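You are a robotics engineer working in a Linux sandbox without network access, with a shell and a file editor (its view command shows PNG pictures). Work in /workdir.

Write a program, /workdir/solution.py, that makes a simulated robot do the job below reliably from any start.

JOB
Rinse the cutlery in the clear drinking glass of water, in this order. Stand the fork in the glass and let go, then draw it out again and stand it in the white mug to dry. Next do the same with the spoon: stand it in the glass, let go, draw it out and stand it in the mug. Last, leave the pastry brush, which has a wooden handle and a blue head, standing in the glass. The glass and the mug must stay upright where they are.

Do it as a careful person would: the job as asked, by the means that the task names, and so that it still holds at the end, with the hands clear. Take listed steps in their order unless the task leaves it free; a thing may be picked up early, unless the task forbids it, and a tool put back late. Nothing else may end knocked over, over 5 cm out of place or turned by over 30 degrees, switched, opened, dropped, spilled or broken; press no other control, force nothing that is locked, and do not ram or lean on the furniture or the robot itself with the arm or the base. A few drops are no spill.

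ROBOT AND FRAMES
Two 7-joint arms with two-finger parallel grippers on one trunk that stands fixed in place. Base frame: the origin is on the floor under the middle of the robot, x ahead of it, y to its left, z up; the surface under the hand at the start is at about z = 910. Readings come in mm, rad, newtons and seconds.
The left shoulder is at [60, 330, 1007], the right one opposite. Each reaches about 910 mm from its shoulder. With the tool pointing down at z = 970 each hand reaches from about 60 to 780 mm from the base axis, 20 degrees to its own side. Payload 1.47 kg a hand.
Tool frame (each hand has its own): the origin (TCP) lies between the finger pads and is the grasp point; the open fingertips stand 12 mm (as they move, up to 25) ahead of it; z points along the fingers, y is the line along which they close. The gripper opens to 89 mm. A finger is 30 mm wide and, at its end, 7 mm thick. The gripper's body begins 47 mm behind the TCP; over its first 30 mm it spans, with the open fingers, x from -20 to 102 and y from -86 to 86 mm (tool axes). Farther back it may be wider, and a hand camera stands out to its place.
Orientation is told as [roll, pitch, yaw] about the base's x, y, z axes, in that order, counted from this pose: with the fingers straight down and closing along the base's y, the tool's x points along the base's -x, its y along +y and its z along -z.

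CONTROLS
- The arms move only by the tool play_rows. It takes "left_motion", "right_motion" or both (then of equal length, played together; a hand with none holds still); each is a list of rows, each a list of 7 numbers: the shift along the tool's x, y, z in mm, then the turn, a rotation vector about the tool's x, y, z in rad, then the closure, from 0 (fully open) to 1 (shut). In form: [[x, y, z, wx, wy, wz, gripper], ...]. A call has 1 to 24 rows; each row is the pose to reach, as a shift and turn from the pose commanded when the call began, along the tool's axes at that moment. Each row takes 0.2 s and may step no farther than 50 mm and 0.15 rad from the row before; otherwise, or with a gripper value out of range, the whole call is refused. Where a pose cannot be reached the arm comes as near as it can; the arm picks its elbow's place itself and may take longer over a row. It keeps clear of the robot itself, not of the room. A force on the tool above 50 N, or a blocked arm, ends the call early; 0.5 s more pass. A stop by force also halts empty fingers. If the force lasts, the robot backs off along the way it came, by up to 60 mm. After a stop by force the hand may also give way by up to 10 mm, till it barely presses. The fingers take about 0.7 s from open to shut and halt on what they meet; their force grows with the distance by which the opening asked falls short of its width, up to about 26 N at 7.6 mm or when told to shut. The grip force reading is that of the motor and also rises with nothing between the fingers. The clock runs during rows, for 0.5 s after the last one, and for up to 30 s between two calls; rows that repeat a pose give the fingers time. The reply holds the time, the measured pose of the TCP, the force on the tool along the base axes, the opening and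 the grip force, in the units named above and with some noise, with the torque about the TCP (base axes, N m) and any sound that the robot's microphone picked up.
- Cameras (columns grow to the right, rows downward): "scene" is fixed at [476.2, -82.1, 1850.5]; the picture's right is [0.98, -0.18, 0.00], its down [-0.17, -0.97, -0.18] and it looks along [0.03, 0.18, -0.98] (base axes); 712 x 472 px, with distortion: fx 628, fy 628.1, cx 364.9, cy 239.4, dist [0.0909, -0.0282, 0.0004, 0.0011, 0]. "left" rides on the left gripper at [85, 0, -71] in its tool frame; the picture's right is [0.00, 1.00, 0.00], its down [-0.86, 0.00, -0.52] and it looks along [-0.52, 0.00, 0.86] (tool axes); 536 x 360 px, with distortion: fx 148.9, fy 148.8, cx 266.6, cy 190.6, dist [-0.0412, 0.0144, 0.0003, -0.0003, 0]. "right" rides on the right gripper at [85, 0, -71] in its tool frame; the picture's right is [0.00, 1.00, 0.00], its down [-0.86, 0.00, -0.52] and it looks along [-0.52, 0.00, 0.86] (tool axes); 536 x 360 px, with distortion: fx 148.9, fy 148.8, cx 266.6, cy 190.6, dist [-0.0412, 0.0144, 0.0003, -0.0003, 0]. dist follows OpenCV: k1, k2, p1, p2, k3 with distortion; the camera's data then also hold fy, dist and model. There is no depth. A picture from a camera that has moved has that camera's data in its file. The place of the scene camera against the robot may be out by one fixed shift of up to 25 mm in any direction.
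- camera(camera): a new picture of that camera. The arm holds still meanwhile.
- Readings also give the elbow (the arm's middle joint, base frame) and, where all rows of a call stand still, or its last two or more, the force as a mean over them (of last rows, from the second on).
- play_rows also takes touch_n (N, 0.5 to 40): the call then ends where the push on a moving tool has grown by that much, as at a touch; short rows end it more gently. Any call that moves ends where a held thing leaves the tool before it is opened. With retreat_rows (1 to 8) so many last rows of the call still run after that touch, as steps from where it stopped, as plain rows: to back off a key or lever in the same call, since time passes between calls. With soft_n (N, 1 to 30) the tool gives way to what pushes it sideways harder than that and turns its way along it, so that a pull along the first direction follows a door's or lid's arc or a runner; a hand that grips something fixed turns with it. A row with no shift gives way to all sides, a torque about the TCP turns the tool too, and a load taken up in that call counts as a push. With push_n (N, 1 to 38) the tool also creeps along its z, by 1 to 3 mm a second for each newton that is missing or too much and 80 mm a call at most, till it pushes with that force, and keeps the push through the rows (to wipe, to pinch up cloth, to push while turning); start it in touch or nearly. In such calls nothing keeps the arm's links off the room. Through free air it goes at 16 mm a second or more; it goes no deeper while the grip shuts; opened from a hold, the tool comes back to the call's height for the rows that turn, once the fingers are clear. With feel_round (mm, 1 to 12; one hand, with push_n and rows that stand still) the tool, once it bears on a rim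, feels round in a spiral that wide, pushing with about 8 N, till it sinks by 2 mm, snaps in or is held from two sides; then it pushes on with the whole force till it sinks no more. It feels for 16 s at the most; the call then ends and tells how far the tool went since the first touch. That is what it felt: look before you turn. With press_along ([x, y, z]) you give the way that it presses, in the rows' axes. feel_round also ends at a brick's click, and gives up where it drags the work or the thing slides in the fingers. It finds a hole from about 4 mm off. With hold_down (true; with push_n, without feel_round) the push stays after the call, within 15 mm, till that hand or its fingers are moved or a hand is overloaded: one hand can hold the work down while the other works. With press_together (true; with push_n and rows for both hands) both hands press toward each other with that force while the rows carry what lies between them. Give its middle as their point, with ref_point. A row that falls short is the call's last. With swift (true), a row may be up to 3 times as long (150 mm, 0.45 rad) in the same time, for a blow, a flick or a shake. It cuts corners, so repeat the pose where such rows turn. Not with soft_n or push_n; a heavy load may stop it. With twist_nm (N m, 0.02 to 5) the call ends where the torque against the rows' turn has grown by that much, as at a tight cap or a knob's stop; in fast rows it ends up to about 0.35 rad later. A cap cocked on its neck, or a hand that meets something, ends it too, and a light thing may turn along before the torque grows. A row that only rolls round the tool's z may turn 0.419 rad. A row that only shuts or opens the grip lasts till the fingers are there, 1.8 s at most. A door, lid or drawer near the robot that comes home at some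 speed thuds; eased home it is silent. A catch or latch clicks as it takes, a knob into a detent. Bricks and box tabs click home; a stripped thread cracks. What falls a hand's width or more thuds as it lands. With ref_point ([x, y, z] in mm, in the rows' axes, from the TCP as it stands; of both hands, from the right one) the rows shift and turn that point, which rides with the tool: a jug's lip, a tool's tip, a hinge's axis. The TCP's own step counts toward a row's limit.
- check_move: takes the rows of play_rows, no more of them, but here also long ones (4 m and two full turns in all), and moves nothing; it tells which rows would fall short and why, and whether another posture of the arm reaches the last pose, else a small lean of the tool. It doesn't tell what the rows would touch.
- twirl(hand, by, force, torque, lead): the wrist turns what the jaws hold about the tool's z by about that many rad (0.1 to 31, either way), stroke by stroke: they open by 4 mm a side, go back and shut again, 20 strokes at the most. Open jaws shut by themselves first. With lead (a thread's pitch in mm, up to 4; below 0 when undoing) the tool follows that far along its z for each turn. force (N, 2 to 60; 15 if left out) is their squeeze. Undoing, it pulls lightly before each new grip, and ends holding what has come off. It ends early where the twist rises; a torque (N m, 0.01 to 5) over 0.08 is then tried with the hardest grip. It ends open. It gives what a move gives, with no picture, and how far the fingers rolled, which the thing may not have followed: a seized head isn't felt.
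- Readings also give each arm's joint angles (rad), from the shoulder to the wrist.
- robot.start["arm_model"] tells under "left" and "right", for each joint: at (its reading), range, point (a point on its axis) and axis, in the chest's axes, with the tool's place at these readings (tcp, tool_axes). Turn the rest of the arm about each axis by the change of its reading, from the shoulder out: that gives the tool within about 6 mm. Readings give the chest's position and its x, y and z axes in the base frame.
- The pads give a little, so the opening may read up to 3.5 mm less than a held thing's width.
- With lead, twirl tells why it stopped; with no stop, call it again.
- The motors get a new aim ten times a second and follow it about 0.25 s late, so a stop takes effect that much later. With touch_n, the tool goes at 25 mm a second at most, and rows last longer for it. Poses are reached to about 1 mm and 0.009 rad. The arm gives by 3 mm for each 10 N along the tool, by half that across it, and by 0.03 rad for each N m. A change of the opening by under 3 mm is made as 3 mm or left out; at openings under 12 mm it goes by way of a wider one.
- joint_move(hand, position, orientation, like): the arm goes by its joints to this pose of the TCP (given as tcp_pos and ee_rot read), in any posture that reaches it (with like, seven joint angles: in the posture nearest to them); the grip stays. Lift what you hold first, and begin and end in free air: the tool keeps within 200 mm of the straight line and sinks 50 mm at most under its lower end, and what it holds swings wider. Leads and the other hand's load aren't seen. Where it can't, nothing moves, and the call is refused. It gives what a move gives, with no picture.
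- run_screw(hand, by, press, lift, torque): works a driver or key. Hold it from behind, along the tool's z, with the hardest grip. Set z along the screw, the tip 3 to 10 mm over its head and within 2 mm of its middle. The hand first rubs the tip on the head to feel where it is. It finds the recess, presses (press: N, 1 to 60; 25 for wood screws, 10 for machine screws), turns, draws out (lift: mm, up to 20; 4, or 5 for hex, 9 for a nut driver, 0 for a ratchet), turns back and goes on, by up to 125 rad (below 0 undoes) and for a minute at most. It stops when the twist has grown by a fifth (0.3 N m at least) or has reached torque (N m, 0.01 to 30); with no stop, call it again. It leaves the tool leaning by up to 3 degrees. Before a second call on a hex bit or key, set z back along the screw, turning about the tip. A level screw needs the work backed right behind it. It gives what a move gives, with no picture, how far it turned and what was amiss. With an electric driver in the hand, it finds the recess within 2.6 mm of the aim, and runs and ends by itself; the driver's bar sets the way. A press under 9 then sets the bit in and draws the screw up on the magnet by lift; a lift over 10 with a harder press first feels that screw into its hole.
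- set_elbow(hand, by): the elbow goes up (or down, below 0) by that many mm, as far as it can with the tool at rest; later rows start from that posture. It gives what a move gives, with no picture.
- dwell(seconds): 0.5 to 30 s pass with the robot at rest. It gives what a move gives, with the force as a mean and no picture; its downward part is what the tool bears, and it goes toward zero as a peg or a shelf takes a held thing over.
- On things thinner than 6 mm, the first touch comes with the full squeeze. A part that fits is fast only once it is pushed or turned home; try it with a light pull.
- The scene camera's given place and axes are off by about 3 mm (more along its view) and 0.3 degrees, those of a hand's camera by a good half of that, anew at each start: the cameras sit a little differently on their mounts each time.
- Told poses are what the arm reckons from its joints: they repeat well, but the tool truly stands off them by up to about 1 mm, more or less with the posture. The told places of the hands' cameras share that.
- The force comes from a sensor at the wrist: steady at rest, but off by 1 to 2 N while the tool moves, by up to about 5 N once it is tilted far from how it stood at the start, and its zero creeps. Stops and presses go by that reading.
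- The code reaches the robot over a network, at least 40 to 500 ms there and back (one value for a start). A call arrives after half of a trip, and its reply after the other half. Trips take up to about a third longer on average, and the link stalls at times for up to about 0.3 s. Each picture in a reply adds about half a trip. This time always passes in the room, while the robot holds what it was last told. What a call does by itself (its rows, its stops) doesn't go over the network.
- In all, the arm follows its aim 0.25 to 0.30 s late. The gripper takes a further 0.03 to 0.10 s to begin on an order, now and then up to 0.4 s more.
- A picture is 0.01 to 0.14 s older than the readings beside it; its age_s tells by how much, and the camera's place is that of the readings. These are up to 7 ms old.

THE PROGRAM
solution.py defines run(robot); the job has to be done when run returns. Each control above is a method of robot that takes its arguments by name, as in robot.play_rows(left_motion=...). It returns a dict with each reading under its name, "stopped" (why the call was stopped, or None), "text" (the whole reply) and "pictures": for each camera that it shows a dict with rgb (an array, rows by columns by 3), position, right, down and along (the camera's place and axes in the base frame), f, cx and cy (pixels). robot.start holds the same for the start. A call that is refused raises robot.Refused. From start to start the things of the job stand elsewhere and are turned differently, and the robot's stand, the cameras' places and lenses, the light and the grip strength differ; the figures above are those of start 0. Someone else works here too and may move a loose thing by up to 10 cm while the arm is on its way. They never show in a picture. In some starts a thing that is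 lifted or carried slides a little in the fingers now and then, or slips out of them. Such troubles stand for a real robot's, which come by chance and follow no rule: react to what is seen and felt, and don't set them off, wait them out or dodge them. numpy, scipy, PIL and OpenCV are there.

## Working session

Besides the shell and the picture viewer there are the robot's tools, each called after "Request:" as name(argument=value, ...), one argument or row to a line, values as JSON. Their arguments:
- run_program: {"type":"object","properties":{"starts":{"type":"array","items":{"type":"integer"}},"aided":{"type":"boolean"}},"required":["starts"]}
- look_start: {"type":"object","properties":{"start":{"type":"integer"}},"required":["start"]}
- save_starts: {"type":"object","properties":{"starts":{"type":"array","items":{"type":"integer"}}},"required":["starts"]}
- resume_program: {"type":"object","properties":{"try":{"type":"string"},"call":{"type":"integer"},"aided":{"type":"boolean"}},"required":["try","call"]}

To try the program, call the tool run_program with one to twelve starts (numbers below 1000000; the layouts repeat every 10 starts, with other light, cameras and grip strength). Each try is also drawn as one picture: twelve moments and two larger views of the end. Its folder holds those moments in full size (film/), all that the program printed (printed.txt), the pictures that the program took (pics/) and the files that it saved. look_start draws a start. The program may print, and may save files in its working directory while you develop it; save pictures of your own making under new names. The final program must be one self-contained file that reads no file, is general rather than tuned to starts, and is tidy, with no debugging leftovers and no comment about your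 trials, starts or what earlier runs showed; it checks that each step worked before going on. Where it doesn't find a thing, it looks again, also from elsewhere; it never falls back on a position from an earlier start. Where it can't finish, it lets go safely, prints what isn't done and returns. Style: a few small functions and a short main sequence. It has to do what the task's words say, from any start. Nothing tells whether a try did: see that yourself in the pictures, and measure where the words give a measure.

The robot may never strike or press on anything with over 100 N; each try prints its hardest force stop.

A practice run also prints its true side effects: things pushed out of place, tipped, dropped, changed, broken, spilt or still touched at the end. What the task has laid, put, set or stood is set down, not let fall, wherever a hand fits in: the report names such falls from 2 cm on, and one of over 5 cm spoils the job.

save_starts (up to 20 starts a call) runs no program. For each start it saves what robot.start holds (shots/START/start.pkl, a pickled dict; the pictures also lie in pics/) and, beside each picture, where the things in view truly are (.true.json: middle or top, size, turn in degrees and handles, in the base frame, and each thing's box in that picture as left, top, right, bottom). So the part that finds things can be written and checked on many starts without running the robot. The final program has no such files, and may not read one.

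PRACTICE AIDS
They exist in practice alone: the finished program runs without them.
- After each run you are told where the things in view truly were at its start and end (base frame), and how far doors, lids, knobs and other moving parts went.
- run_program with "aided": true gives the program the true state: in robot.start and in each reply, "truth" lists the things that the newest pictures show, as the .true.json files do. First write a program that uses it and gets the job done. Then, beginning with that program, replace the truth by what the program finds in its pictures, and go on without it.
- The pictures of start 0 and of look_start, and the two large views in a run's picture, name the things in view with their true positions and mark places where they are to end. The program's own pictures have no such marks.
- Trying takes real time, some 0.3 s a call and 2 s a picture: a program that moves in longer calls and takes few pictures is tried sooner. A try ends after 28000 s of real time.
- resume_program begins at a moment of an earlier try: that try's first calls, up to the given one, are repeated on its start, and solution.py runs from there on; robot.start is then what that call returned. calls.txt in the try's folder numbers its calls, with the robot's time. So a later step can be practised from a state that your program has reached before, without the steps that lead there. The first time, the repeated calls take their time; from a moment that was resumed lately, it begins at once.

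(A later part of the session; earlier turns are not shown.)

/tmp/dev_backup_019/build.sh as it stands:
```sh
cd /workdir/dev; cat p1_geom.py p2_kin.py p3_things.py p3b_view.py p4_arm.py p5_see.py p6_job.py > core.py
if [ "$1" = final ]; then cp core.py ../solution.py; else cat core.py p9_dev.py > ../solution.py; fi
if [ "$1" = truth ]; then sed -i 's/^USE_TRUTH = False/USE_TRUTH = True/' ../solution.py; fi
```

```bash
cd /workdir/dev; cat p3_things.py p3b_view.py p4_arm.py
```

```text
# ---------------------------------------------------------------- the things

def strokes(line, edge=0, rise=0, warm=0, dark=0, new=0):
    """Rows (start, end, weights) that trace a line, with the weight of each clue that is sought along it."""
    return np.c_[line[:-1], line[1:], np.tile([edge, rise, warm, dark, new], (len(line) - 1, 1))]


class Thing:
    def __init__(self, name, sure):
        self.name = name
        self.sure = sure      # the grade from which a match counts
        self.pose = None      # in the base frame, while no hand holds it
        self.lost = True      # whether it has to be sought
        self.sought = 0       # how many outlooks have been tried for it
        self.ruled_out = []   # places where it was not
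        self.vessel = None    # the vessel that it stands in
        self.dropped = False  # whether it may have turned over
        self.sides = [np.eye(4)]   # its poses on the counter, the usual one first

    @property
    def centre(self):
        return self.pose[:2, 3]


class Utensil(Thing):
    """Own frame: x runs from the handle to the head, z = 0 is the top that it lies on."""

    half_turn = 180

    def __init__(self, name, sure, neck, thickness, stations):
        super().__init__(name, sure)
        self.neck, self.thickness = neck, thickness
        stations = np.array(stations, float)
        self.along = np.linspace(stations[0, 0], stations[-1, 0], 60)
        self.half, self.edge, keel = (np.interp(self.along, stations[:, 0], stations[:, k]) for k in (1, 2, 3))
        corners = [self.line(side * self.half, self.edge + face * thickness / 2) for side in (-1, 1) for face in (-1, 1)]
        self.sections = np.stack(corners + [self.line(0, keel - thickness / 2)], 1)
        self.spine = self.line(0, self.edge)
        self.balls = np.c_[self.spine, self.half + 4][np.linspace(2, 57, 11).astype(int)]
        self.marks = None

    def line(self, y, z):
        return np.stack(np.broadcast_arrays(self.along, y, z), 1)

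    def at(self, along):
        return np.array([along, 0, np.interp(along, self.along, self.edge)])

    def rolled(self, along, degrees):
        """Its pose after a roll about its own course at that place."""
        course = shift(*self.at(along)) @ climb(self.at(along + 12) - self.at(along - 12))
        return course @ turn("X", degrees) @ inverse(course)

    def width(self, along):
        return 2 * np.interp(along, self.along, self.half)

    def balls_at(self, pose):
        return np.c_[place(pose, self.balls[:, :3]), self.balls[:, 3]]

    def outline(self, eye):
        """Strokes of its silhouette and marks, seen from a point of its own frame."""
        across = np.cross(np.gradient(self.spine, axis=0), self.spine - eye)
        reach = (self.sections * across[:, None]).sum(2)
        one, other = (self.sections[np.arange(60), pick(reach, 1)] for pick in (np.argmin, np.argmax))
        ends = np.linspace(other[0], one[0], 4), np.linspace(one[-1], other[-1], 2 + int(self.half[-1]))
        edges = np.vstack([strokes(line, edge=1, rise=0.5) for line in (one, other[::-1], *ends)])
        edges[edges[:, 0] > 20, 6] = 3
        return np.vstack([edges, self.marks])

    def handle_outline(self, eye):
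        outline = self.outline(eye)
        return outline[outline[:, 0] < -10]


class Vessel(Thing):
    """Own frame: on the counter, under its axis."""

    half_turn = 0

    def __init__(self, name, sure, radius, floor, rim, bores, rings):
        super().__init__(name, sure)
        self.radius, self.floor, self.rim, self.bores = radius, COUNTER + floor, COUNTER + rim, bores
        circle = np.exp(2j * np.pi * np.arange(61) / 60)
        self.rings = np.vstack([strokes(np.c_[r * circle.real, r * circle.imag, np.full(61, rim)], **clues)
                                for r, clues in rings.items()])

    def bore(self, z):
        return np.interp(z, (self.floor, self.rim), self.bores)

    def outline(self, eye):
        return self.rings


def make_utensils():
    """A station is a place along the utensil, its half width, and the heights of its edge and keel."""
    fork = Utensil("fork", 0.43, -5, 2.4, [
        (-97.5, 2, 1.2, 1.2), (-94, 4.5, 1.4, 1.4), (-88, 5, 2, 2), (-50, 4.6, 6, 6), (-10, 3.4, 10, 10),
        (10, 2.8, 11, 11), (18, 3.2, 10, 10), (26, 6.5, 8, 8), (36, 10.8, 4.5, 4.5), (45, 12, 2, 2),
        (53, 12.2, 1.2, 1.2), (65, 12, 3.5, 3.5), (80, 11.6, 10.5, 10.5), (97.5, 11, 21, 21)])
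    spoon = Utensil("spoon", 0.43, 5, 2.2, [
        (-94.5, 2, 1.2, 1.2), (-91, 5, 1.5, 1.5), (-85, 5.5, 2.2, 2.2), (-26, 4.4, 11, 11), (10, 3.1, 16, 16),
        (22, 2.7, 17, 17), (31, 2.8, 15, 15), (34, 6, 13.5, 11), (38, 11.5, 12.5, 6.5), (48, 17, 12, 2.5),
        (62, 19.3, 12.5, 1), (78, 15.7, 13.5, 4), (89, 9, 14.5, 9), (94.5, 2, 15, 15)])
    brush = Utensil("pastry brush", 0.6, 0, 9, [
        (-103.5, 3, 5, 5), (-100, 7.5, 5, 5), (-94, 9.2, 5, 5), (-30, 8.6, 5, 5), (5, 10.5, 5, 5), (39, 14, 5, 5),
        (41, 17.5, 5.5, 5.5), (103, 17, 5.5, 5.5)])
    brush.sides.append(shift(z=15) @ turn("YX", -3.5, 90) @ shift(z=-5))
    for utensil in (fork, spoon, brush):
        spine = utensil.spine
        marks = [strokes(spine, new=3)]
        marks += [strokes(spine[end] + np.outer(np.arange(3, 22, 3), unit(spine[end] - spine[inner])), new=-6)
                  for end, inner in ((0, 4), (-1, -5))]
        if utensil is brush:
            marks += [strokes(spine[:42], warm=2.5), strokes(spine[43:], warm=-5)]
        else:
            marks += [strokes(spine[:38], dark=0.5)]
            marks += [strokes(utensil.line(side * (utensil.half + 8), utensil.edge)[:34], dark=-0.7) for side in (-1, 1)]
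            marks += [strokes(spine[end] + np.outer(np.arange(8, 42, 3), (way, 0, 0)), edge=-2, dark=-1.5) for end, way in ((0, -1), (-1, 1))]
        utensil.marks = np.vstack(marks)
    return fork, spoon, brush


def make_vessels():
    glass = Vessel("glass", 0.45, 42, 12, 92, (31, 37), {37: {"rise": -1}, 40.5: {"rise": 1}})
    mug = Vessel("mug", 0.6, 58, 7, 95, (34, 35), {34.5: {"rise": 1}, 39.5: {"edge": 0.6}})
    return glass, mug


def leaning(utensil, vessel, lean, face, margin):
    """Pose on the floor of a vessel at the origin, head toward its +x wall; and the gap left at the rim."""
    pose = turn("YX", 90 - lean, face)
    points = place(pose, utensil.sections.reshape(-1, 3))
    rise = vessel.floor - points[:, 2].min()
    x, y, z = points[points[:, 2] + rise < vessel.rim + 2].T
    reach = np.sqrt(vessel.bore(z + rise) ** 2 - y ** 2)
    ahead = (reach - x).min() - margin
    return shift(ahead, 0, rise) @ pose, (reach + x + ahead).min()


def resting(utensil, vessel, face, margin=0.0):
    """Pose leant so far that it comes within the margin of the rim."""
    poses = (leaning(utensil, vessel, lean, face, margin) for lean in np.arange(55, 10, -0.5))
    return next(pose for pose, spare in poses if spare > margin)


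def way_in(utensil, vessel, lean, face):
    """Poses over the rim, on the floor, and leant to the rim, for a vessel at the origin."""
    spare = leaning(utensil, vessel, lean, face, 0)[1]
    down = leaning(utensil, vessel, lean, face, np.clip(0.3 * spare, 4, 10))[0]
    over = shift(z=vessel.rim - vessel.floor + 34) @ down
    over[0, 3] -= place(over, utensil.spine[-8:]).mean(0)[0]
    return np.array([over, down, shift(z=1) @ resting(utensil, vessel, face, 2.5)])


def stance(pose):
    """The heading of a utensil, and its face: 0 if it is the right side up, else 180."""
    return bearing(pose[:3, 0]), 0 if pose[2, 2] > 0 else 180


def apart(heading, utensil):
    """Degrees between a heading and that of a utensil."""
    return abs((heading - stance(utensil.pose)[0] + 180) % 360 - 180)


# ---------------------------------------------------------------- matching outlines in pictures

def slope_maps(slope, doubt=0.0):
    """Direction and sense of the edges that stand out from the grain and from the doubt."""
    power = (np.abs(slope) ** 2).mean(2)
    power += doubt + 20 * np.quantile(power, 0.3) + 1
    edge, rise = (slope ** 2).mean(2) / power, slope.mean(2) / np.sqrt(power)
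    return np.dstack([edge.real, edge.imag, rise.real, rise.imag])


class View:
    """A picture as maps: edge direction (2), brightness slope (2), warm colour, darkness, and being in sight."""

    def __init__(self, picture, arms):
        self.lens, self.clues, self.unseen = picture, (1, 1, 1, 1, 0), 0.25
        self.eye = np.array(picture["position"], float)
        self.frame = np.eye(4)
        self.frame[:3] = np.array([picture[axis] for axis in ("right", "down", "along")]) @ shift(*-self.eye)[:3]
        rgb = cv2.GaussianBlur(picture["rgb"].astype(np.float32), (0, 0), 0.7)
        self.grey = rgb.mean(2) + 8
        self.slope = cv2.Scharr(rgb, -1, 1, 0) + 1j * cv2.Scharr(rgb, -1, 0, 1)
        warm = np.log((rgb[..., 0] + 8) / (rgb[..., 2] + 8))
        warm = np.tanh((warm - np.median(warm)) / 0.4)
        around = cv2.medianBlur(np.uint8(rgb.mean(2)), 61) + 8.0
        dark = np.tanh(np.log(around / self.grey) / 0.25).clip(-0.3)
        maps = np.dstack([slope_maps(self.slope), warm, dark, np.ones_like(dark)])
        self.maps = {0: np.float32(maps * self.past(arms)[..., None])}

    def past(self, balls):
        """Mask of the pixels that look past the balls."""
        row, column = np.indices(self.grey.shape)[:, 1::4, 1::4]
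        rays = np.dstack([column - self.lens["cx"], row - self.lens["cy"], np.full(row.shape, self.lens["f"])])
        centres = place(self.frame, balls[:, :3])
        grazing = (centres ** 2).sum(1) - balls[:, 3] ** 2
        ahead = unit(rays) @ centres[grazing > 0].T
        return cv2.resize(np.float32((ahead < np.sqrt(grazing[grazing > 0])).all(2)), self.grey.shape[::-1])

    def since(self, before, pose=np.eye(4)):
        """What this view shows that another from the same place does not, in a pose's frame; change replaces darkness."""
        gain = np.median(self.grey / before.grey)
        old = (np.abs(gain * before.slope) ** 2).mean(2)
        change = self.grey - gain * before.grey
        change = (change - cv2.medianBlur(np.uint8(np.clip(2 * change + 128.5, 0, 255)), 21) / 2 + 64) ** 2
        maps = self.maps[0].copy()
        maps[..., :4] = slope_maps(self.slope - gain * before.slope, old)
        maps[..., 5] = change / (change + old / 1000 + 20 * (np.median(change) + 1))
        maps[..., :6] *= maps[..., 6:]
        view = copy.copy(self)
        view.maps, view.clues, view.unseen = {0: maps}, (1, 0, 1, 0, 1), 0.05
        view.frame, view.eye = self.frame @ pose, place(inverse(pose), self.eye[None])[0]
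        return view

    def pixels(self, poses, points):
        """Where the points of each pose show, as column + 1j * row."""
        x, y, z = np.moveaxis(place(np.float32(self.frame @ poses), np.float32(points)), -1, 0)
        k1, k2, p1, p2, k3, f, fy, cx, cy = map(float, [*self.lens["dist"], *map(self.lens.get, ("f", "fy", "cx", "cy"))])
        x, y = (np.clip(v / np.maximum(z, 1), -3, 3) for v in (x, y))
        r = np.minimum(x * x + y * y, 6)
        bulge = 1 + r * (k1 + r * (k2 + r * k3)) + 2 * (p1 * y + p2 * x)
        return cx + f * (x * bulge + p2 * r) + 1j * (cy + fy * (y * bulge + p1 * r))

    def match(self, outline, poses, blur):
        """Summed evidence for the outline at each pose, blurred by so many mm, and the most that there could be."""
        depth = place(self.frame @ poses[len(poses) // 2], outline[:, :3])[:, 2].mean()
        blur = round(2 * blur * self.lens["f"] / max(depth, 100)) / 2
        if blur not in self.maps:
            self.maps[blur] = cv2.GaussianBlur(self.maps[0], (0, 0), blur)
        start, end = self.pixels(poses, outline[:, :3]), self.pixels(poses, outline[:, 3:6])
        middle, length = np.complex64(start + end) / 2, np.abs(end - start) + 1e-6
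        normal = 1j * (end - start) / length
        seen = cv2.remap(self.maps[blur], middle.real.copy(), middle.imag.copy(), cv2.INTER_LINEAR)
        clues = (seen[..., 0] * (normal ** 2).real + seen[..., 1] * (normal ** 2).imag,
                 seen[..., 2] * normal.real + seen[..., 3] * normal.imag, seen[..., 4], seen[..., 5], seen[..., 5])
        length, weights = np.minimum(length, 2.5), np.float32(outline[:, 6:])
        found = sum((length * clue) @ weight for clue, weight in zip(clues, weights.T))
        return found, (length * np.maximum(seen[..., 6], self.unseen) + 0.05) @ np.abs(weights).sum(1)


def grade(outline_from, views, poses, blur, stride=1):
    """For each pose, the share of the possible evidence that the views hold."""
    sums = 0
    for view in views:
        outline = outline_from(place(inverse(poses[len(poses) // 2]), view.eye[None])[0])[::stride] * np.r_[np.ones(6), view.clues]
        outline = outline[outline[:, 6:].any(1)]
        parts = np.array_split(poses, 1 + len(poses) // 4000)
        sums = sums + np.hstack([view.match(outline, part, blur) for part in parts])
    return sums[0] / sums[1]


def search(outline_from, views, posed, spans, steps, pull=0.0, seeds=5):
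    """Fits (grade, pose), best first, among posed(*values); the values keep within their spans, pulled toward zero."""
    def judge(values, blur, stride=1):
        far = (values / np.maximum(spans, steps)) ** 2
        doubt = pull * far.sum(1) / (far.sum(1) + 0.15) + (far > 1.5).any(1)
        return grade(outline_from, views, posed(*values.T), blur, stride) - doubt

    steps, random = np.array(steps, float), np.random.default_rng(0)
    grid = np.meshgrid(*(np.arange(-(span // step), span // step + 1) * step for span, step in zip(spans, steps)))
    grid = np.stack(grid, -1).reshape(-1, len(steps))
    coarse, fits = judge(grid, 3, 3), []
    for _ in range(seeds):
        best = grid[coarse.argmax()]
        coarse[(np.abs(grid - best) < 2.5 * steps).all(1)] = -9
        for size, blur in ((1, 2), (0.6, 1.2), (0.4, 0.7), (0.25, 0), (0.15, 0), (0.1, 0)):
            tries = best + size * steps * random.normal(size=(151, len(steps)))
            tries[75] = best
            fine = judge(tries, blur)
            best = tries[fine.argmax()]
        fits.append((fine.max(), posed(*best[:, None])[0]))
    return sorted(fits, key=lambda fit: -fit[0])


# ---------------------------------------------------------------- keeping clear

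FAR = 9000
NO_BALLS = np.zeros((0, 4))
ROOM = {"counter": ((230, -FAR, 0), (FAR, FAR, COUNTER)),
        "cupboards": ((520, -FAR, 1420), (FAR, FAR, FAR)),
        "cupboard light": ((600, -FAR, 1398), (FAR, FAR, FAR)),
        "tap": ((640, 370, 0), (FAR, FAR, 1270)),
        "kettle": ((570, -FAR, 0), (FAR, -175, 1160)),
        "side wall": ((-FAR, -FAR, 0), (FAR, -518, FAR)),
        "head": ((-FAR, -90, 0), (60, 90, FAR))}


def clearance(balls, vessels, others, touching=False):
    """Least gap of each posture's balls to the room, the vessels and other balls; touching lets slim parts meet the counter."""
    centres = np.float32(balls[..., :3])
    gaps = np.full(centres.shape[:-1], np.inf, np.float32)
    for name, (low, high) in ROOM.items():
        out = np.maximum(np.float32(low) - centres, centres - np.float32(high))
        away = np.linalg.norm(np.maximum(out, 0), axis=-1) + np.minimum(out.max(-1), 0)
        gaps = np.minimum(gaps, away + 50 * (balls[..., 3] < 24) if touching and name == "counter" else away)
    for vessel in vessels:
        side = np.linalg.norm(centres[..., :2] - vessel.centre, axis=-1) - vessel.radius
        above = centres[..., 2] - vessel.rim
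        away = np.hypot(np.maximum(side, 0), np.maximum(above, 0)) + np.minimum(np.maximum(side, above), 0)
        gaps = np.minimum(gaps, away)
    others = np.float32(others)
    squares = (centres ** 2).sum(-1)[..., None] + (others[:, :3] ** 2).sum(-1) - 2 * centres @ others[:, :3].T
    gaps = np.minimum(gaps, (np.sqrt(np.maximum(squares, 0)) - others[:, 3]).min(-1, initial=FAR))
    return (gaps - balls[..., 3]).min(-1)


# ---------------------------------------------------------------- one arm

JOINT_STEP = np.array([0.35, 0.28, 0.35, 0.35, 0.6, 0.5, 0.9])
CARRYING_SPACE = (460, -60, 0), (800, 130, 1080)


class Arm(Chain):
    def __init__(self, cell, side):
        super().__init__(cell.state["arm_model"][side], cell.state["chest position"])
        self.cell, self.side, self.outward = cell, side, 1 if side == "left" else -1
        self.opening = 89.0   # as last asked for
        self.parked = False
        self.reached_in = False   # whether it has gone on from where it last travelled
        self.load = None      # the utensil in the fingers
        self.hold = None      # its pose in the tool frame
        self.fumbles = 0      # setbacks since it was taken

    def read(self, name):
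        return np.array(self.cell.state[f"{self.side}_{name}"], float)

    @property
    def q(self):
        return self.read("joint angles")

    @property
    def tcp(self):
        return shift(*self.read("tcp_pos")) @ turn("xyz", *np.degrees(self.read("ee_rot"))) @ TOOL_DOWN

    @property
    def other(self):
        return self.cell.right if self.side == "left" else self.cell.left

    def hand(self):
        return hand_balls(float(self.read("gripper_width")))

    def gripped(self):
        """The place along the utensil that lies between the pads."""
        return inverse(self.hold)[0, 3]

    def riding(self):
        return np.vstack([self.hand(), self.load.balls_at(self.hold)]) if self.load else self.hand()

    def body(self):
        """Balls that cover the arm as it stands, without its load."""
        hand = self.hand()
        return np.vstack([self.balls(self.q, NO_BALLS), np.c_[place(self.tcp, hand[:, :3]), hand[:, 3]]])

    def around(self):
        """Balls that cover the utensils and the other arm with its load."""
        return np.vstack([self.cell.loose_balls(), self.other.balls(self.other.q, self.other.riding())])

    def rate(self, ways, at_tool, others, touching=False):
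        """Cost of each way (a row of tool poses), infinite unless it can be followed clear of all; and its postures."""
        costs, chosen = np.full(len(ways), np.inf), np.zeros((len(ways), 3 * ways.shape[1] - 2, 7))
        for swivel in (0.0, 0.5, -0.5):
            postures, fine = self.follow(ways, swivel)
            slack = np.minimum(postures - self.low, self.high - postures).min((1, 2))
            usable = np.flatnonzero(fine & (slack > 0.12))
            q = postures[usable]
            room = clearance(self.balls(q, at_tool), self.cell.placed_vessels(), others, touching).min(1)
            cost = (np.where(room < 3, np.inf, (shortfall(room, 30) / 10) ** 2) + 8 * shortfall(slack[usable], 0.45)
                    + 10 * shortfall(q[..., 3].min(1), 0.8) + 10 * shortfall(np.abs(q[..., 5]).min(1), 0.3)
                    + 2 * np.abs(np.diff(q, axis=1)).sum(1).max(1) + 0.4 * np.linalg.norm(q[:, 0] - self.q, axis=1) + abs(swivel))
            better = cost < costs[usable]
            costs[usable[better]], chosen[usable[better]] = cost[better], q[better]
        return costs, chosen

    def go(self, ways, dislike, at_tool, others, touching=False):
        """Travel to the start of the best way that can be reached; tells its number and postures."""
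        costs, postures = self.rate(np.array(ways), at_tool, others, touching)
        costs += dislike + min(self.cell.setbacks, 3) * self.cell.random.random(len(costs))
        for _ in range(6):
            best = costs.argmin()
            if np.isinf(costs[best]):
                break
            if self.travel(postures[best, 0]):
                return best, postures[best]
            if self.other.load or self.other.parked:
                costs[np.abs(postures[:, 0] - postures[best, 0]).max(1) < 0.4] = np.inf
            else:
                self.other.park()
        raise Trouble(f"the {self.side} arm has no clear way")

    def park(self):
        if not self.parked:
            ways = [[aimed((310, self.outward * 330, 1190), -self.outward * heading, 25)] for heading in (30, 45)]
            self.go(ways, [0, 1], self.riding(), self.cell.loose_balls())
            self.parked = True

    def travel(self, goal):
        """Go through free air to a posture; tells whether it got there."""
        self.reached_in = False
        for _ in range(3):
            corners = self.route(goal)
            if corners is None:
                return False
            if all(self.swing(q) for a, b in zip(corners, corners[1:])
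                   for q in np.linspace(a, b, 2 + int(np.max(np.abs(b - a) / JOINT_STEP)))[1:]):
                return True
        return False

    def swing(self, q):
        """One short move by the joints; tells whether the arm took that posture."""
        pose = self.pose(q)
        angles = Rotation.from_matrix((pose @ TOOL_DOWN)[:3, :3]).as_euler("xyz")
        try:
            self.call("joint_move", hand=self.side, position=pose[:3, 3].tolist(), orientation=angles.tolist(), like=q.tolist())
        except self.cell.robot.Refused:
            return False
        return np.linalg.norm(self.balls(self.q, NO_BALLS) - self.balls(q, NO_BALLS), axis=1).max() < 80

    def route(self, goal):
        """Corner postures of a clear joint path to the goal, or None."""
        others, riding, vessels = self.around(), self.riding(), self.cell.placed_vessels()
        ends = clearance(self.balls(np.array([self.q, goal]), riding), vessels, others)
        if ends[1] < 3:
            return None
        ramp = 3 * np.arange(-1, 32)
        wanted = np.minimum(30, np.minimum(ends[0] + ramp, ends[1] + ramp[::-1]))

        def judge(corners):
            steps = np.linspace(corners[:, :-1], corners[:, 1:], 11, axis=2).reshape(len(corners), -1, 7)
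            balls = self.balls(steps, riding)
            room = clearance(balls, vessels, others)
            lack = shortfall(room, wanted)
            cost = np.linalg.norm(np.diff(corners, axis=1), axis=2).sum(1) + lack.max(1) / 2 + lack.mean(1)
            if self.load:
                carried = balls[:, :, -6, :3]
                cost += np.linalg.norm(carried - np.clip(carried, *CARRYING_SPACE), axis=2).mean(1) / 15
            best = cost.argmin()
            return corners[best], lack[best].max(), room[best].min()

        corners, lack, room = judge(np.linspace(self.q, goal, 4)[None])
        if lack < 1 and (not self.load or np.abs(goal - self.q).max() < 0.5):
            return corners[[0, -1]]
        for attempt in range(20):
            variants = np.repeat(corners[None], 50, 0)
            variants[1:, 1:3] = np.clip(self.jostled(corners[1:3], 49), self.low + 0.15, self.high - 0.15)
            corners, lack, room = judge(variants)
            if lack < 3 and attempt >= 3:
                break
        return corners if room >= min(8, ends.min() - 3) else None

    def jostled(self, postures, count):
        """Random variants of a pair of postures, some joints turned and the tool shifted."""
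        random = self.cell.random

        def noise(size, spread):
            shared, own = random.normal(size=(count, 1, size)), random.normal(size=(count, 2, size))
            return spread * random.random((count, 1, 1)) ** 2 * (shared + 0.7 * own)

        q = (postures + noise(7, 0.5)).reshape(-1, 7)
        goals = self.pose(q)
        goals[:, :3, 3] = (self.pose(postures)[:, :3, 3] + noise(3, 120)).reshape(-1, 3)
        return self.solve(goals, q, 3)[0].reshape(count, 2, 7)

    def move(self, *poses, step=15.0, touch=None):
        """Go straight through the poses; with touch (N), tell whether it met something."""
        self.reached_in, path = True, [self.tcp]
        for pose in poses:
            start = path[-1]
            length, angle = gap(start, pose)
            count = int(max(length, 150 * angle) / step) + 1
            path += [between(start, pose, (k + 1) / count) for k in range(count)]
        for k in range(1, len(path), 24):
            steps = inverse(self.tcp) @ np.array(path[k:k + 24])
            if self.rows(np.c_[steps[:, :3, 3], rotation_vector(steps)], **({"touch_n": touch} if touch else {})):
                return True
        if gap(self.tcp, path[-1])[0] > 6:
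            raise Trouble(f"the {self.side} arm fell short")
        return False

    def grip(self, opening):
        self.opening = opening
        self.rows(np.zeros((3, 6)))
        return float(self.read("gripper_width"))

    def rows(self, steps, **options):
        closure = np.full(len(steps), 1 - self.opening / 89)
        return self.call("play_rows", **{f"{self.side}_motion": np.c_[steps, closure].tolist()}, **options)

    def call(self, control, **arguments):
        """Run a control; tells whether it ended at a touch."""
        self.cell.state = getattr(self.cell.robot, control)(**arguments)
        self.parked = False
        if self.load and self.read("gripper_width") < 0.8:
            raise Trouble(f"the {self.lose().name} slipped out")
        stopped = self.cell.state["stopped"] or ""
        touched = "as much as was asked" in stopped
        if stopped and not touched and "left the tool" not in stopped:
            raise Trouble(stopped)
        return touched

    def take(self, utensil, pose):
        """Shut the fingers on the utensil, which stands at that pose and which they centre."""
        hold = inverse(self.tcp) @ pose
        if not 1.5 < self.grip(0) < utensil.width(inverse(hold)[0, 3]) + 10:
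            raise Trouble(f"the {self.side} hand missed the {utensil.name}")
        self.hold = shift(hold[0, 3], 0, hold[2, 3]) @ climb(hold[:3, 0]) @ turn("X", 0 if hold[1, 1] > 0 else 180)
        self.load, self.fumbles = utensil, 0
        utensil.pose, utensil.vessel, utensil.sought, utensil.ruled_out = None, None, 0, []

    def let_go(self, opening):
        utensil, self.load = self.load, None
        self.grip(opening)
        return utensil

    def lose(self):
        """Note that the utensil has fallen, perhaps into the vessel under its head."""
        utensil, self.load = self.load, None
        pose = self.tcp @ self.hold
        utensil.lost = utensil.dropped = True
        for vessel in self.cell.placed_vessels():
            if np.linalg.norm(place(pose, utensil.spine)[-8, :2] - vessel.centre) < 45:
                set_standing(utensil, vessel, *stance(pose))
        return utensil
```

```bash
cd /workdir/dev; cat p5_see.py; cat p9_dev.py
```

```text
# ---------------------------------------------------------------- finding things

OUTLOOKS = (("scene", None), ("scene", None), ("left", (720, 80)), ("right", (470, -30)),
            ("scene", None), ("left", (470, 160)), ("right", (700, -70)))
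WORK_MIDDLE, WORK_SPAN, NEAR_SPAN = (580, 0), 300, 125
HAND_CAMERA = shift(85, 0, -71)


class Cell:
    """The robot and what it knows of the things around it."""

    def __init__(self, robot):
        self.robot, self.state = robot, robot.start
        self.random, self.setbacks = np.random.default_rng(0), 0
        self.arms = self.left, self.right = Arm(self, "left"), Arm(self, "right")
        self.utensils = self.fork, self.spoon, self.brush = make_utensils()
        self.vessels = self.glass, self.mug = make_vessels()

    def placed_vessels(self):
        return [vessel for vessel in self.vessels if vessel.pose is not None]

    def standing_in(self, vessel):
        return [utensil for utensil in self.utensils if utensil.vessel is vessel]

    def loose_balls(self, but=None):
        placed = [utensil for utensil in self.utensils if utensil.pose is not None and utensil is not but]
        return np.vstack([utensil.balls_at(utensil.pose) for utensil in placed] + [NO_BALLS])

    def note(self, thing, pose):
        """Note where a thing is on the counter; what stands in it goes with it."""
        thing.pose, thing.lost, thing.vessel = pose, False, None
        for utensil in self.standing_in(thing):
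            set_standing(utensil, thing, *stance(utensil.pose))

    def look(self, camera):
        picture = self.robot.camera(camera=camera)["pictures"][camera]
        return View(picture, np.vstack([arm.body() for arm in self.arms]))


def fits_on_counter(thing, view, centre, span, seeds):
    """Fits (grade, pose), best first; a thing that has fallen may lie on any of its sides."""
    fits = []
    for side in thing.sides if thing.dropped else thing.sides[:1]:
        def posed(x, y, heading):
            return shifts(centre[0] + x, centre[1] + y, COUNTER) @ turns("Z", heading) @ side

        fits += search(thing.outline, [view], posed, (span, span, thing.half_turn), (7, 7, 6), seeds=seeds)
    return sorted(fits, key=lambda fit: -fit[0])


def find(cell, thing, view, span):
    """Look for a thing on the counter within a span of where it was; tells whether it was found."""
    rivals = [other for other in (cell.vessels if thing in cell.vessels else cell.utensils) if other is not thing]
    centre = WORK_MIDDLE if span == WORK_SPAN else thing.centre

    def trust(fit):
        expected, refuted = (any(np.linalg.norm(fit[1][:2, 3] - spot) < 30 for spot in spots)
                             for spots in ([] if thing.lost else [centre], thing.ruled_out))
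        taken = clearance(np.array([[*fit[1][:2, 3], COUNTER + 10, 0]]), [], NO_BALLS) < 0
        return fit[0] * (1.15 if expected else 0.8 if refuted or taken else 1)

    for mark, pose in sorted(fits_on_counter(thing, view, centre, span, 3 + span // 25), key=trust, reverse=True):
        if trust((mark, pose)) < thing.sure:
            break
        if all(fits_on_counter(rival, view, pose[:2, 3], 15, 3)[0][0] < mark for rival in rivals):
            cell.note(thing, pose)
            return True
    return False


def rule_out(thing, why):
    thing.lost = True
    thing.ruled_out.append(thing.centre)
    raise Trouble(f"the {thing.name} is {why}")


def refind(cell, vessel, views):
    """Look again for a vessel, widely in the first view and closely in all; tells how far it is from where it was."""
    was, found = vessel.centre, find(cell, vessel, views[0], NEAR_SPAN)
    centres, weights = [], []
    for view in views:
        mark, pose = fits_on_counter(vessel, view, vessel.centre, 7, 1)[0]
        if mark > 0.42:
            ray = view.eye - (*vessel.centre, vessel.rim)
            centres.append(pose[:2, 3])
            weights.append((mark - 0.35) * (ray[2] / (ray @ ray)) ** 2)   # near and steep views are the exact ones
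    if centres:
        cell.note(vessel, shift(*np.average(centres, 0, weights), COUNTER))
    elif not found:
        rule_out(vessel, "not where it was")
    return np.linalg.norm(vessel.centre - was)


def set_standing(utensil, vessel, heading, face):
    utensil.vessel = vessel
    utensil.pose = shift(*vessel.centre) @ turn("Z", heading) @ resting(utensil, vessel, face)


def fit_standing(utensil, vessel, views, heading, face, span):
    """Grade and heading of the best match for the handle over the vessel's rim."""
    rest = resting(utensil, vessel, face)
    foot = rest @ shift(*utensil.spine[-1])

    def posed(swing, tilt):
        return shift(*vessel.centre) @ turns("Z", heading + swing) @ foot @ turns("Y", tilt) @ inverse(foot) @ rest

    mark, pose = search(utensil.handle_outline, views, posed, (span, 4), (3, 2), pull=0.02)[0]
    return mark, stance(pose)[0]


def likely_holds(arm):
    """The hold as last known, or rolled if the opening tells so; after a fall also upside down."""
    utensil, hold = arm.load, arm.hold
    by_its_faces = arm.read("gripper_width") < 1.3 * utensil.thickness + 1.5
    rolls = (-90, 90) if by_its_faces != (abs(hold[1, 1]) < 0.7) else (0, 180) if by_its_faces else (0,)
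    holds = [hold @ utensil.rolled(arm.gripped(), degrees) for degrees in rolls]
    if utensil.dropped and rolls == (0,):
        holds.append(hold @ shift(z=utensil.edge.max() + utensil.edge.min()) @ turn("X", 180))
    return holds


def see_hold(arm, views):
    """Correct the pose of the held utensil, which may have slid or swivelled; the views are in the tool frame."""
    utensil, fits = arm.load, []
    for hold in likely_holds(arm):
        pads = climb(hold[:3, 0])

        def posed(along, across, swivel):
            return pads @ shifts(along, 0, across) @ turns("Y", swivel) @ inverse(pads) @ hold

        fits += search(utensil.outline, views, posed, (65, 24, 60), (5, 4, 2), pull=0.06)
    mark, hold = max(fits, key=lambda fit: fit[0])
    slid = np.linalg.norm(place(hold, utensil.spine) - place(arm.hold, utensil.spine), axis=1).max()
    if mark < np.interp(slid, (10, 25), (0.2, 0.31)):
        raise Trouble(f"the {utensil.name} does not show well in the {arm.side} hand")
    arm.hold, utensil.dropped = hold, False
    if slid > 25:
        raise Trouble(f"the {utensil.name} has slid in the {arm.side} hand")


def lookout(target, heading, distance, rise):
    """Tool pose whose camera sees the target, clear of its own fingers, from that far and that many degrees above."""
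    return aimed(target, heading, 90 - rise) @ shift(z=-distance) @ turn("Y", 15) @ inverse(HAND_CAMERA)


def outlook(cell, camera, spot, distance=400, rises=(55, 70)):
    """A view of the counter from the scene camera, or from a free hand over a spot."""
    if spot is not None and getattr(cell, camera).load:
        camera = getattr(cell, camera).other.side
    for arm in cell.arms:
        if arm.side != camera and not arm.load:
            arm.park()
    if spot is not None:
        arm = getattr(cell, camera)
        headings, rises = np.transpose(list(itertools.product(range(-45, 91, 15), rises)))
        ways = [[lookout((*spot, COUNTER + 40), -arm.outward * heading, distance, rise)] for heading, rise in zip(headings, rises)]
        arm.go(ways, abs(headings - 45) / 30, arm.hand(), arm.around())
    return cell.look(camera)


def seek(cell, thing):
    """Look for a thing on the counter from one outlook after the other."""
    for _ in OUTLOOKS:
        thing.sought += 1
        if find(cell, thing, outlook(cell, *OUTLOOKS[(thing.sought - 1) % len(OUTLOOKS)]), WORK_SPAN):
            return
    raise Trouble(f"the {thing.name} is not to be seen")


def see_standing(cell, utensil):
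    """Look from two sides for the way that the utensil leans in its vessel; tells whether it clearly shows there."""
    vessel, (heading, face) = utensil.vessel, stance(utensil.pose)
    views = [outlook(cell, arm.side, vessel.centre, 330, (40, 50)) for arm in cell.arms]
    attempt(cell, refind, cell, vessel, views)
    for view in views:
        view.clues = (1, 0, 1, 0, 0)
    mark, heading = fit_standing(utensil, vessel, views, heading, face, 180)
    if any(apart(heading, other) < 25 for other in cell.standing_in(vessel) if other is not utensil):
        return False
    set_standing(utensil, vessel, heading, face)
    return mark > 0.38


def hidden(eyes, points, balls):
    """For each eye, the share of the points that the balls hide."""
    rays, centres = points[:, None] - eyes[:, None, None], balls[:, :3] - eyes[:, None, None]
    share = np.clip((rays * centres).sum(-1) / (rays ** 2).sum(-1), 0, 1)
    return (np.linalg.norm(share[..., None] * rays - centres, axis=-1) < balls[:, 3]).any(2).mean(1)


def show(arm, pose, postures, target):
    """Have the other hand look from the side while this one carries its utensil to a pose; tells the view."""
    cell, helper = arm.cell, arm.other
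    stands = np.array(list(itertools.product(range(-130, 131, 10), (185, 225, 275, 340), (12, 24, 36, 48))))
    tools = np.array([lookout(target, *stand) for stand in stands])
    eyes, points = (tools @ HAND_CAMERA)[:, :3, 3], place(pose @ arm.hold, arm.load.spine[::5])
    along, _, across = (unit(eyes - points.mean(0)) @ (pose @ climb(arm.hold[:3, 0]))[:3, :3]).T
    dislike = (abs(stands[:, 1] - 200) / 50 + abs(stands[:, 2] - 30) / 20 + 20 * along ** 4 + 16 * (abs(across) - 0.35) ** 2 + 10 * across ** 8
               + 12 * hidden(eyes, points, arm.balls(postures[3], arm.hand())))
    busy = arm.balls(postures[::3], np.vstack([hand_balls(45), arm.load.balls_at(arm.hold)])).reshape(-1, 4)
    helper.go(tools[:, None], dislike, helper.hand(), np.vstack([cell.loose_balls(), busy]))
    before, start = cell.look(helper.side), arm.tcp
    arm.move(pose)
    view = cell.look(helper.side)
    see_hold(arm, [view.since(before, arm.tcp), before.since(view, start)])
    return view


# ================= development wrapper: only logs =================
import pickle, time, traceback
LOG, TEXT, TRUTH, CTX = [], [], {}, {}
USE_TRUTH = False
def say(*a): TEXT.append(' '.join(str(x) for x in a))
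def true_pose(o, near):
    c = [shift(*o['centre']) @ turn('ZYX', o['yaw'], s * t, r) @ shift(z=-o['size'][2] / 2) for s in (1, -1) for t, r in ((o['tilt'], 0), (180 - o['tilt'], 180))]
    return min(c, key=lambda p: gap(p, near)[1])
def truth_of(thing):
    if isinstance(thing, Vessel):
        n = {'glass': 'tumbler', 'mug': 'mug'}[thing.name]
        if n + '_top' in TRUTH: return np.array(TRUTH[n + '_top']['top'][:2])
        return np.array(TRUTH[n]['centre'][:2]) if n == 'tumbler' and n in TRUTH else None
    return TRUTH.get(thing.name)
def _look(cell, camera):
    r = cell.robot.camera(camera=camera)
    t = {o['name'] + ('_top' if 'top' in o else ''): o for o in r.get('truth', [])}
    TRUTH.update(t)
    arms = np.vstack([arm.body() for arm in cell.arms])
    v = View(r['pictures'][camera], arms); v.n = len(LOG)
    LOG.append(dict(camera=camera, picture=r['pictures'][camera], arms=arms, truth=dict(TRUTH), fresh=list(t), step=CTX.get('step'), calls=[]))
    return v
Cell.look = _look
_since = View.since
def since(s, b, *a):
    v = _since(s, b, *a); v.before = b.n; return v
View.since = since
_search = search
def search(*a, **k):
    f = _search(*a, **k); CTX.setdefault('fits', []).append(f); return f
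_find = find
def find(cell, thing, view, span):
    views = [view]
    CTX['fits'] = []; was, lost = thing.pose, thing.lost; t0 = time.process_time()
    ok = _find(cell, thing, view, span); tr = truth_of(thing); e = ''
    if tr is not None and ok:
        e = (thing.centre - tr).round(0) if isinstance(thing, Vessel) else (((thing.centre - tr['centre'][:2]) @ thing.pose[:2, :2]).round(0), round((bearing(thing.pose[:3, 0]) - tr['yaw'] + 180) % 360 - 180))
    LOG[views[0].n]['calls'].append(('find', thing.name, [v.n for v in views], span, was, lost))
    say('    find', thing.name, [v.n for v in views], span, ok, 'grade %.2f' % CTX['fits'][0][0][0], 'rivals', [round(float(f[0][0]), 2) for f in CTX['fits'][1:]], thing.centre.round(0) if ok else '', 'err', e, 'cpu %.1f' % (time.process_time() - t0))
    return ok
_refind = refind
def refind(cell, vessel, views):
    r = _refind(cell, vessel, views); tr = truth_of(vessel)
    LOG[views[0].n]['calls'].append(('refind', vessel.name, [v.n for v in views], vessel.centre))
    say('    refind', vessel.name, [round(float(f[0][0]), 2) for f in CTX['fits'][-2:]], 'moved %.0f' % r, 'err', (vessel.centre - tr).round(0) if tr is not None else '')
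    return r
_see_hold = see_hold
def see_hold(arm, views):
    CTX['fits'] = []; u, was, view = arm.load, arm.hold, views[0]
    LOG[view.n]['calls'].append(('hold', u.name, view.before, arm.side, arm.tcp, was))
    try: _see_hold(arm, views)
    finally:
        ends = u.spine[[5, -1]]; P = arm.tcp @ arm.hold; tr = truth_of(u); e = ''
        if tr:
            T = true_pose(tr, P); e = 'err %s prior err %s' % tuple(((place(X, ends) - place(T, ends)) @ T[:3, :3]).round(0).tolist() for X in (P, arm.tcp @ was))
        d = place(inverse(arm.hold), view.eye[None])[0]
        say('    hold', arm.side, u.name, view.n, 'grade', [round(float(f[0][0]), 2) for f in CTX['fits']], 'w', arm.read('gripper_width'), 'eye', d.round(0), 'change', ((place(arm.hold, ends) - place(was, ends)) @ was[:3, :3]).round(0)[:, [0, 2]].tolist(), e)
_fit_standing = fit_standing
def fit_standing(u, vessel, views, heading, face, span):
    LOG[views[0].n]['calls'].append(('standing', u.name, getattr(views[0], 'before', None), vessel.name, vessel.centre, u.pose, span, [v.n for v in views]))
    r = _fit_standing(u, vessel, views, heading, face, span); tr = truth_of(u); e = ''
    if tr and u.pose is not None:
        T = true_pose(tr, u.pose); e = ((place(u.pose, u.spine[[5]]) - place(T, u.spine[[5]])) @ T[:3, :3]).round(0), round(stance(T)[0])
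    say('    standing', u.name, views[0].n, span, 'grade %.2f' % r[0], 'heading %.0f -> %.0f' % (heading, r[1]), 'err', e)
    return r
def traced(f):
    def g(*a):
        cell = a[0] if isinstance(a[0], Cell) else a[0].cell; CTX['step'] = f.__name__
        say(f.__name__, [getattr(x, 'name', getattr(x, 'side', '')) for x in a], 'call', CTX['n'], 't %.0f' % cell.state['clock'])
        try: return f(*a)
        except Trouble as t:
            say('  TROUBLE', t, 'call', CTX['n']); raise
    return g
pick, lay_down, hand_over, stand, draw_out, seek, seek_in = map(traced, (pick, lay_down, hand_over, stand, draw_out, seek, seek_in))
_rate = Arm.rate
def rate(s, *a):
    r = _rate(s, *a); CTX['cost'] = r[0].copy(); return r
Arm.rate = rate
_go = Arm.go
def go(s, ways, *a):
    t0, n0 = time.process_time(), CTX['n']; b, q = _go(s, ways, *a)
    say('    go', s.side, b, 'of', len(ways), np.array(ways)[b][0][:3, 3].round(0), 'q', q[0].round(1), 'calls', CTX['n'] - n0, 'cpu %.1f' % (time.process_time() - t0)); return b, q
Arm.go = go
_route = Arm.route
def route(s, goal):
    r = _route(s, goal)
    if r is None: say('    NO ROUTE', s.side)
    return r
Arm.route = route
_swing = Arm.swing
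def swing(s, q):
    r = _swing(s, q)
    if not r: say('    SWING FAILED' if not r else '    SWING OFF', s.side, q.round(2), s.q.round(2))
    return r
Arm.swing = swing
_move = Arm.move
def move(s, *p, **k):
    r = _move(s, *p, **k)
    if r: say('    touch', s.side, k, 'left', (s.tcp[:3, 3] - p[-1][:3, 3]).round(1), s.read('force'))
    return r
Arm.move = move
_take = Arm.take
def take(s, u, pose):
    try: _take(s, u, pose)
    finally: say('    take', s.side, s.read('gripper_width'), s.read('force'))
Arm.take = take
class Counting:
    def __init__(s, robot): s.robot, s.start, s.Refused = robot, robot.start, robot.Refused
    def __getattr__(s, name):
        def f(**k):
            CTX['n'] += 1
            try: return getattr(s.robot, name)(**k)
            except s.Refused as e: say('    REFUSED', str(e)[:300]); raise
        return f
_run = run
def run(robot):
    CTX['n'] = 0; np.set_printoptions(suppress=True)
    try: _run(Counting(robot))
    except Exception: print(traceback.format_exc())
    say('END calls', CTX['n'], 'cpu %.0f' % time.process_time())
    open('debug.txt', 'w').write('\n'.join(TEXT) + '\n')
    for l in LOG: l['picture'] = dict(l['picture'])
    pickle.dump(LOG, open('log.pkl', 'wb'))
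```

```bash
cd /workdir/dev; sh build.sh; awk 'length>120{print FILENAME":"FNR": "length}' p1_geom.py p2_kin.py p3_things.py p3b_view.py p4_arm.py p5_see.py p6_job.py; awk 'length>110' core.py | wc -l; python -m pyflakes core.py 2>&1 | head; cat ed.py; cat fake.py; cat stats.py; ls /workdir /workdir/runs | head -40; du -sh /workdir/runs; df -h /workdir | tail -1
```

```text
p3_things.py:38: 121
p3_things.py:118: 121
p3_things.py:119: 142
p3b_view.py:41: 122
p3b_view.py:58: 122
p3b_view.py:85: 131
p4_arm.py:17: 128
p4_arm.py:97: 130
p4_arm.py:141: 128
p5_see.py:158: 131
p5_see.py:200: 143
p6_job.py:9: 125
p6_job.py:51: 126
p6_job.py:86: 123
p6_job.py:139: 122
p6_job.py:224: 121
51
python3.13: No module named pyflakes
def sub(f,a,b,n=1):
    s=open(f).read(); assert s.count(a)>=1,(f,a); open(f,'w').write(s.replace(a,b) if n==0 else s.replace(a,b,n))
def block(f,a,b,new):
    s=open(f).read(); i=s.index(a); j=s.index(b,i) if b else len(s); open(f,'w').write(s[:i]+new+s[j:])
# kinematic stand-in for the robot, to check the planning offline
import sys,time,json,pickle,numpy as np,os
from common import load
src=open('/workdir/solution.py').read(); M={}; exec(src,M)
class Fake:
    class Refused(Exception): pass
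    def __init__(s,i):
        s.start,t=load(i); s.truth=list(t.values()); s.C={h:M['Chain'](s.start['arm_model'][h],s.start['chest position']) for h in('left','right')}
        s.q={h:np.array(s.start[h+'_joint angles']) for h in s.C}; s.w={h:89 for h in s.C}; s.n=0
    def st(s,stop=None):
        r={'stopped':stop,'clock':0,'truth':s.truth,'pictures':s.start['pictures']}; s.n+=1
        for h in s.C:
            T=s.C[h].pose(s.q[h]); r[h+'_tcp_pos']=T[:3,3].round(1); r[h+'_ee_rot']=M['Rotation'].from_matrix((T@M['TOOL_DOWN'])[:3,:3]).as_euler('xyz'); r[h+'_joint angles']=s.q[h]; r[h+'_gripper_width']=max(s.w[h],9); r[h+'_force']=np.zeros(3)
        return r
    def camera(s,camera): return s.st()
    def joint_move(s,hand,position,orientation,like): s.q[hand]=np.array(like); return s.st()
    def play_rows(s,left_motion=None,right_motion=None,touch_n=None):
        h='left' if left_motion else 'right'; rows=np.array(left_motion or right_motion); T=s.C[h].pose(s.q[h]); hit=touch_n and touch_n<4
        assert np.linalg.norm(np.diff(np.vstack([np.zeros(3),rows[:,3:6]]),axis=0),axis=1).max()<0.15
        for r in rows[:len(rows)*2//3 if hit else None]:
            D=M['shift'](*r[:3]); D[:3,:3]=M['Rotation'].from_rotvec(r[3:6]).as_matrix(); s.q[h]=s.C[h].solve((T@D)[None],s.q[h][None],8)[0][0]; s.w[h]=89*(1-r[6])
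        return s.st('as much as was asked' if hit else None)
def find(cell,thing,views,span):
    if thing.pose is None or thing.lost:
        t=M['truth_of'](thing)
        thing.pose=M['shift'](*t,910) if isinstance(thing,M['Vessel']) else M['shift'](*t['centre'][:2],910)@M['turn']('Z',t['yaw'])
        if JIT: thing.pose=M['shift'](*JIT(thing))@thing.pose
    thing.lost=False; return True
JIT=None
M['fits_on_counter']=lambda *a:[(0,None)]; M['CTX']['fits']=[]; M['find']=find; EYES=[]; M['see_hold']=lambda a,v:EYES.append((a.load.name[0]+a.side[0],M['place'](M['inverse'](a.tcp@a.hold)@a.other.tcp,np.array([[85,0,-71.]]))[0],M['stance'](a.tcp@a.hold)[0]+.001*a.tcp[0,3])); M['fit_standing']=lambda *a:(1,a[3])
class V:
    def __init__(s,*a):pass
    def since(s,*b): return s
M['View']=V
if __name__=='__main__':
  os.chdir('/tmp')
  for i in map(int,sys.argv[1:]):
    t=time.time(); f=Fake(i); print('== start',i,end=' '); M['TEXT'].clear(); M['LOG'].clear(); M['TRUTH'].clear(); M['run'](f); print('calls',f.n,'cpu',round(time.time()-t,1),'no route',sum('NO ROUTE' in l for l in M['TEXT']))
    print('   ',' | '.join('%s h%.2f %.1f %.1f %.0f'%(n,h,abs(e[0])/np.linalg.norm(e),abs(e[2])/np.linalg.norm(e),np.linalg.norm(e)) for n,e,h in EYES)); EYES.clear()
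    os.system(f'cp debug.txt debug{i}.txt')
import glob,re,sys,numpy as np,collections
np.set_printoptions(precision=2,suppress=True,linewidth=200)
S=collections.defaultdict(list)
for pat in sys.argv[1:]:
  for d in sorted(glob.glob('/workdir/runs/'+pat+'_start*')):
    step=None;k=0
    for l in open(d+'/debug.txt'):
        if not l.startswith(' '): step=l.split()[0]; arg=l; k=0
        m=re.match(r'    find (.+?) \[(\d+)\] (\d+) (\w+) grade ([\d.]+) rivals \[(.*?)\]',l)
        if m and m[3]!='28':
            S['find',m[1],step,m[4]].append(float(m[5]))
            if m[4]=='True' and m[6].count(',')>1: S['rival used',m[1],step].append(float(m[5]))
            e=re.search(r'err \(array\(\[(.*?)\]\), (-?\d+)',l)
            if e and step=='pick': e=np.abs(np.r_[np.array(e[1].split(','),float),float(e[2])]); [S['pick err',m[1],n].append(v) for n,v in zip('xya',e)]
        m=re.match(r'    hold (\w+) (.+?) \d+ grade \[([\d.]+).*? err (\[\[.*?\]\])',l)
        if m:
            S['hold grade',m[1],m[2]].append(float(m[3])); e=np.abs(eval(m[4]))
            S['hold err along',m[1]].append(e[1,0]); S['hold err across',m[1]].append(e[1 if m[1]=='left' else 0,2])
        m=re.match(r'    standing (.+?) \d+ (\d+) grade ([-\d.]+)',l)
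        if m: S['standing',m[1],'mug' if 'mug' in arg else 'glass',m[2]].append(float(m[3]))
        m=re.match(r'    refind (\w+) \[(.*?), (.*?)\] moved (\d+) err \[(.*?)\]',l)
        if m:
            S['refind helper',m[1],k].append(float(m[2])); S['refind own',m[1],k].append(float(m[3])); S['refind err',m[1],k].append(np.linalg.norm(np.array(m[5].split(),float))); S['refind moved',k].append(float(m[4])); k+=1
        m=re.match(r'    touch left .*?left \[(.*?)\]',l)
        if m and step=='stand': S['rise',].append(float(m[1].split()[2])-26)
        if 'REFUSED' in l: print(d[-11:],l[:260].strip())
for k in sorted(S,key=str): print(k,len(S[k]),np.quantile(S[k],[0,.1,.5,.9,1]))
/workdir:
dev
pics
runs
shots
solution.py
start0

/workdir/runs:
002_start1
003_start9
004_start19
005_start19
006_start20
006_start21
006_start22
006_start23
006_start24
006_start25
006_start26
006_start27
006_start28
006_start29
007_start31
008_start31
009_start31
009_start32
010_start41
010_start43
011_start41
012_start41
013_start41
014_start40
014_start41
014_start42
014_start43
014_start44
014_start45
014_start46
014_start47
4.0G	/workdir/runs
/dev/vda        252G  5.5G   76G   7% /
```

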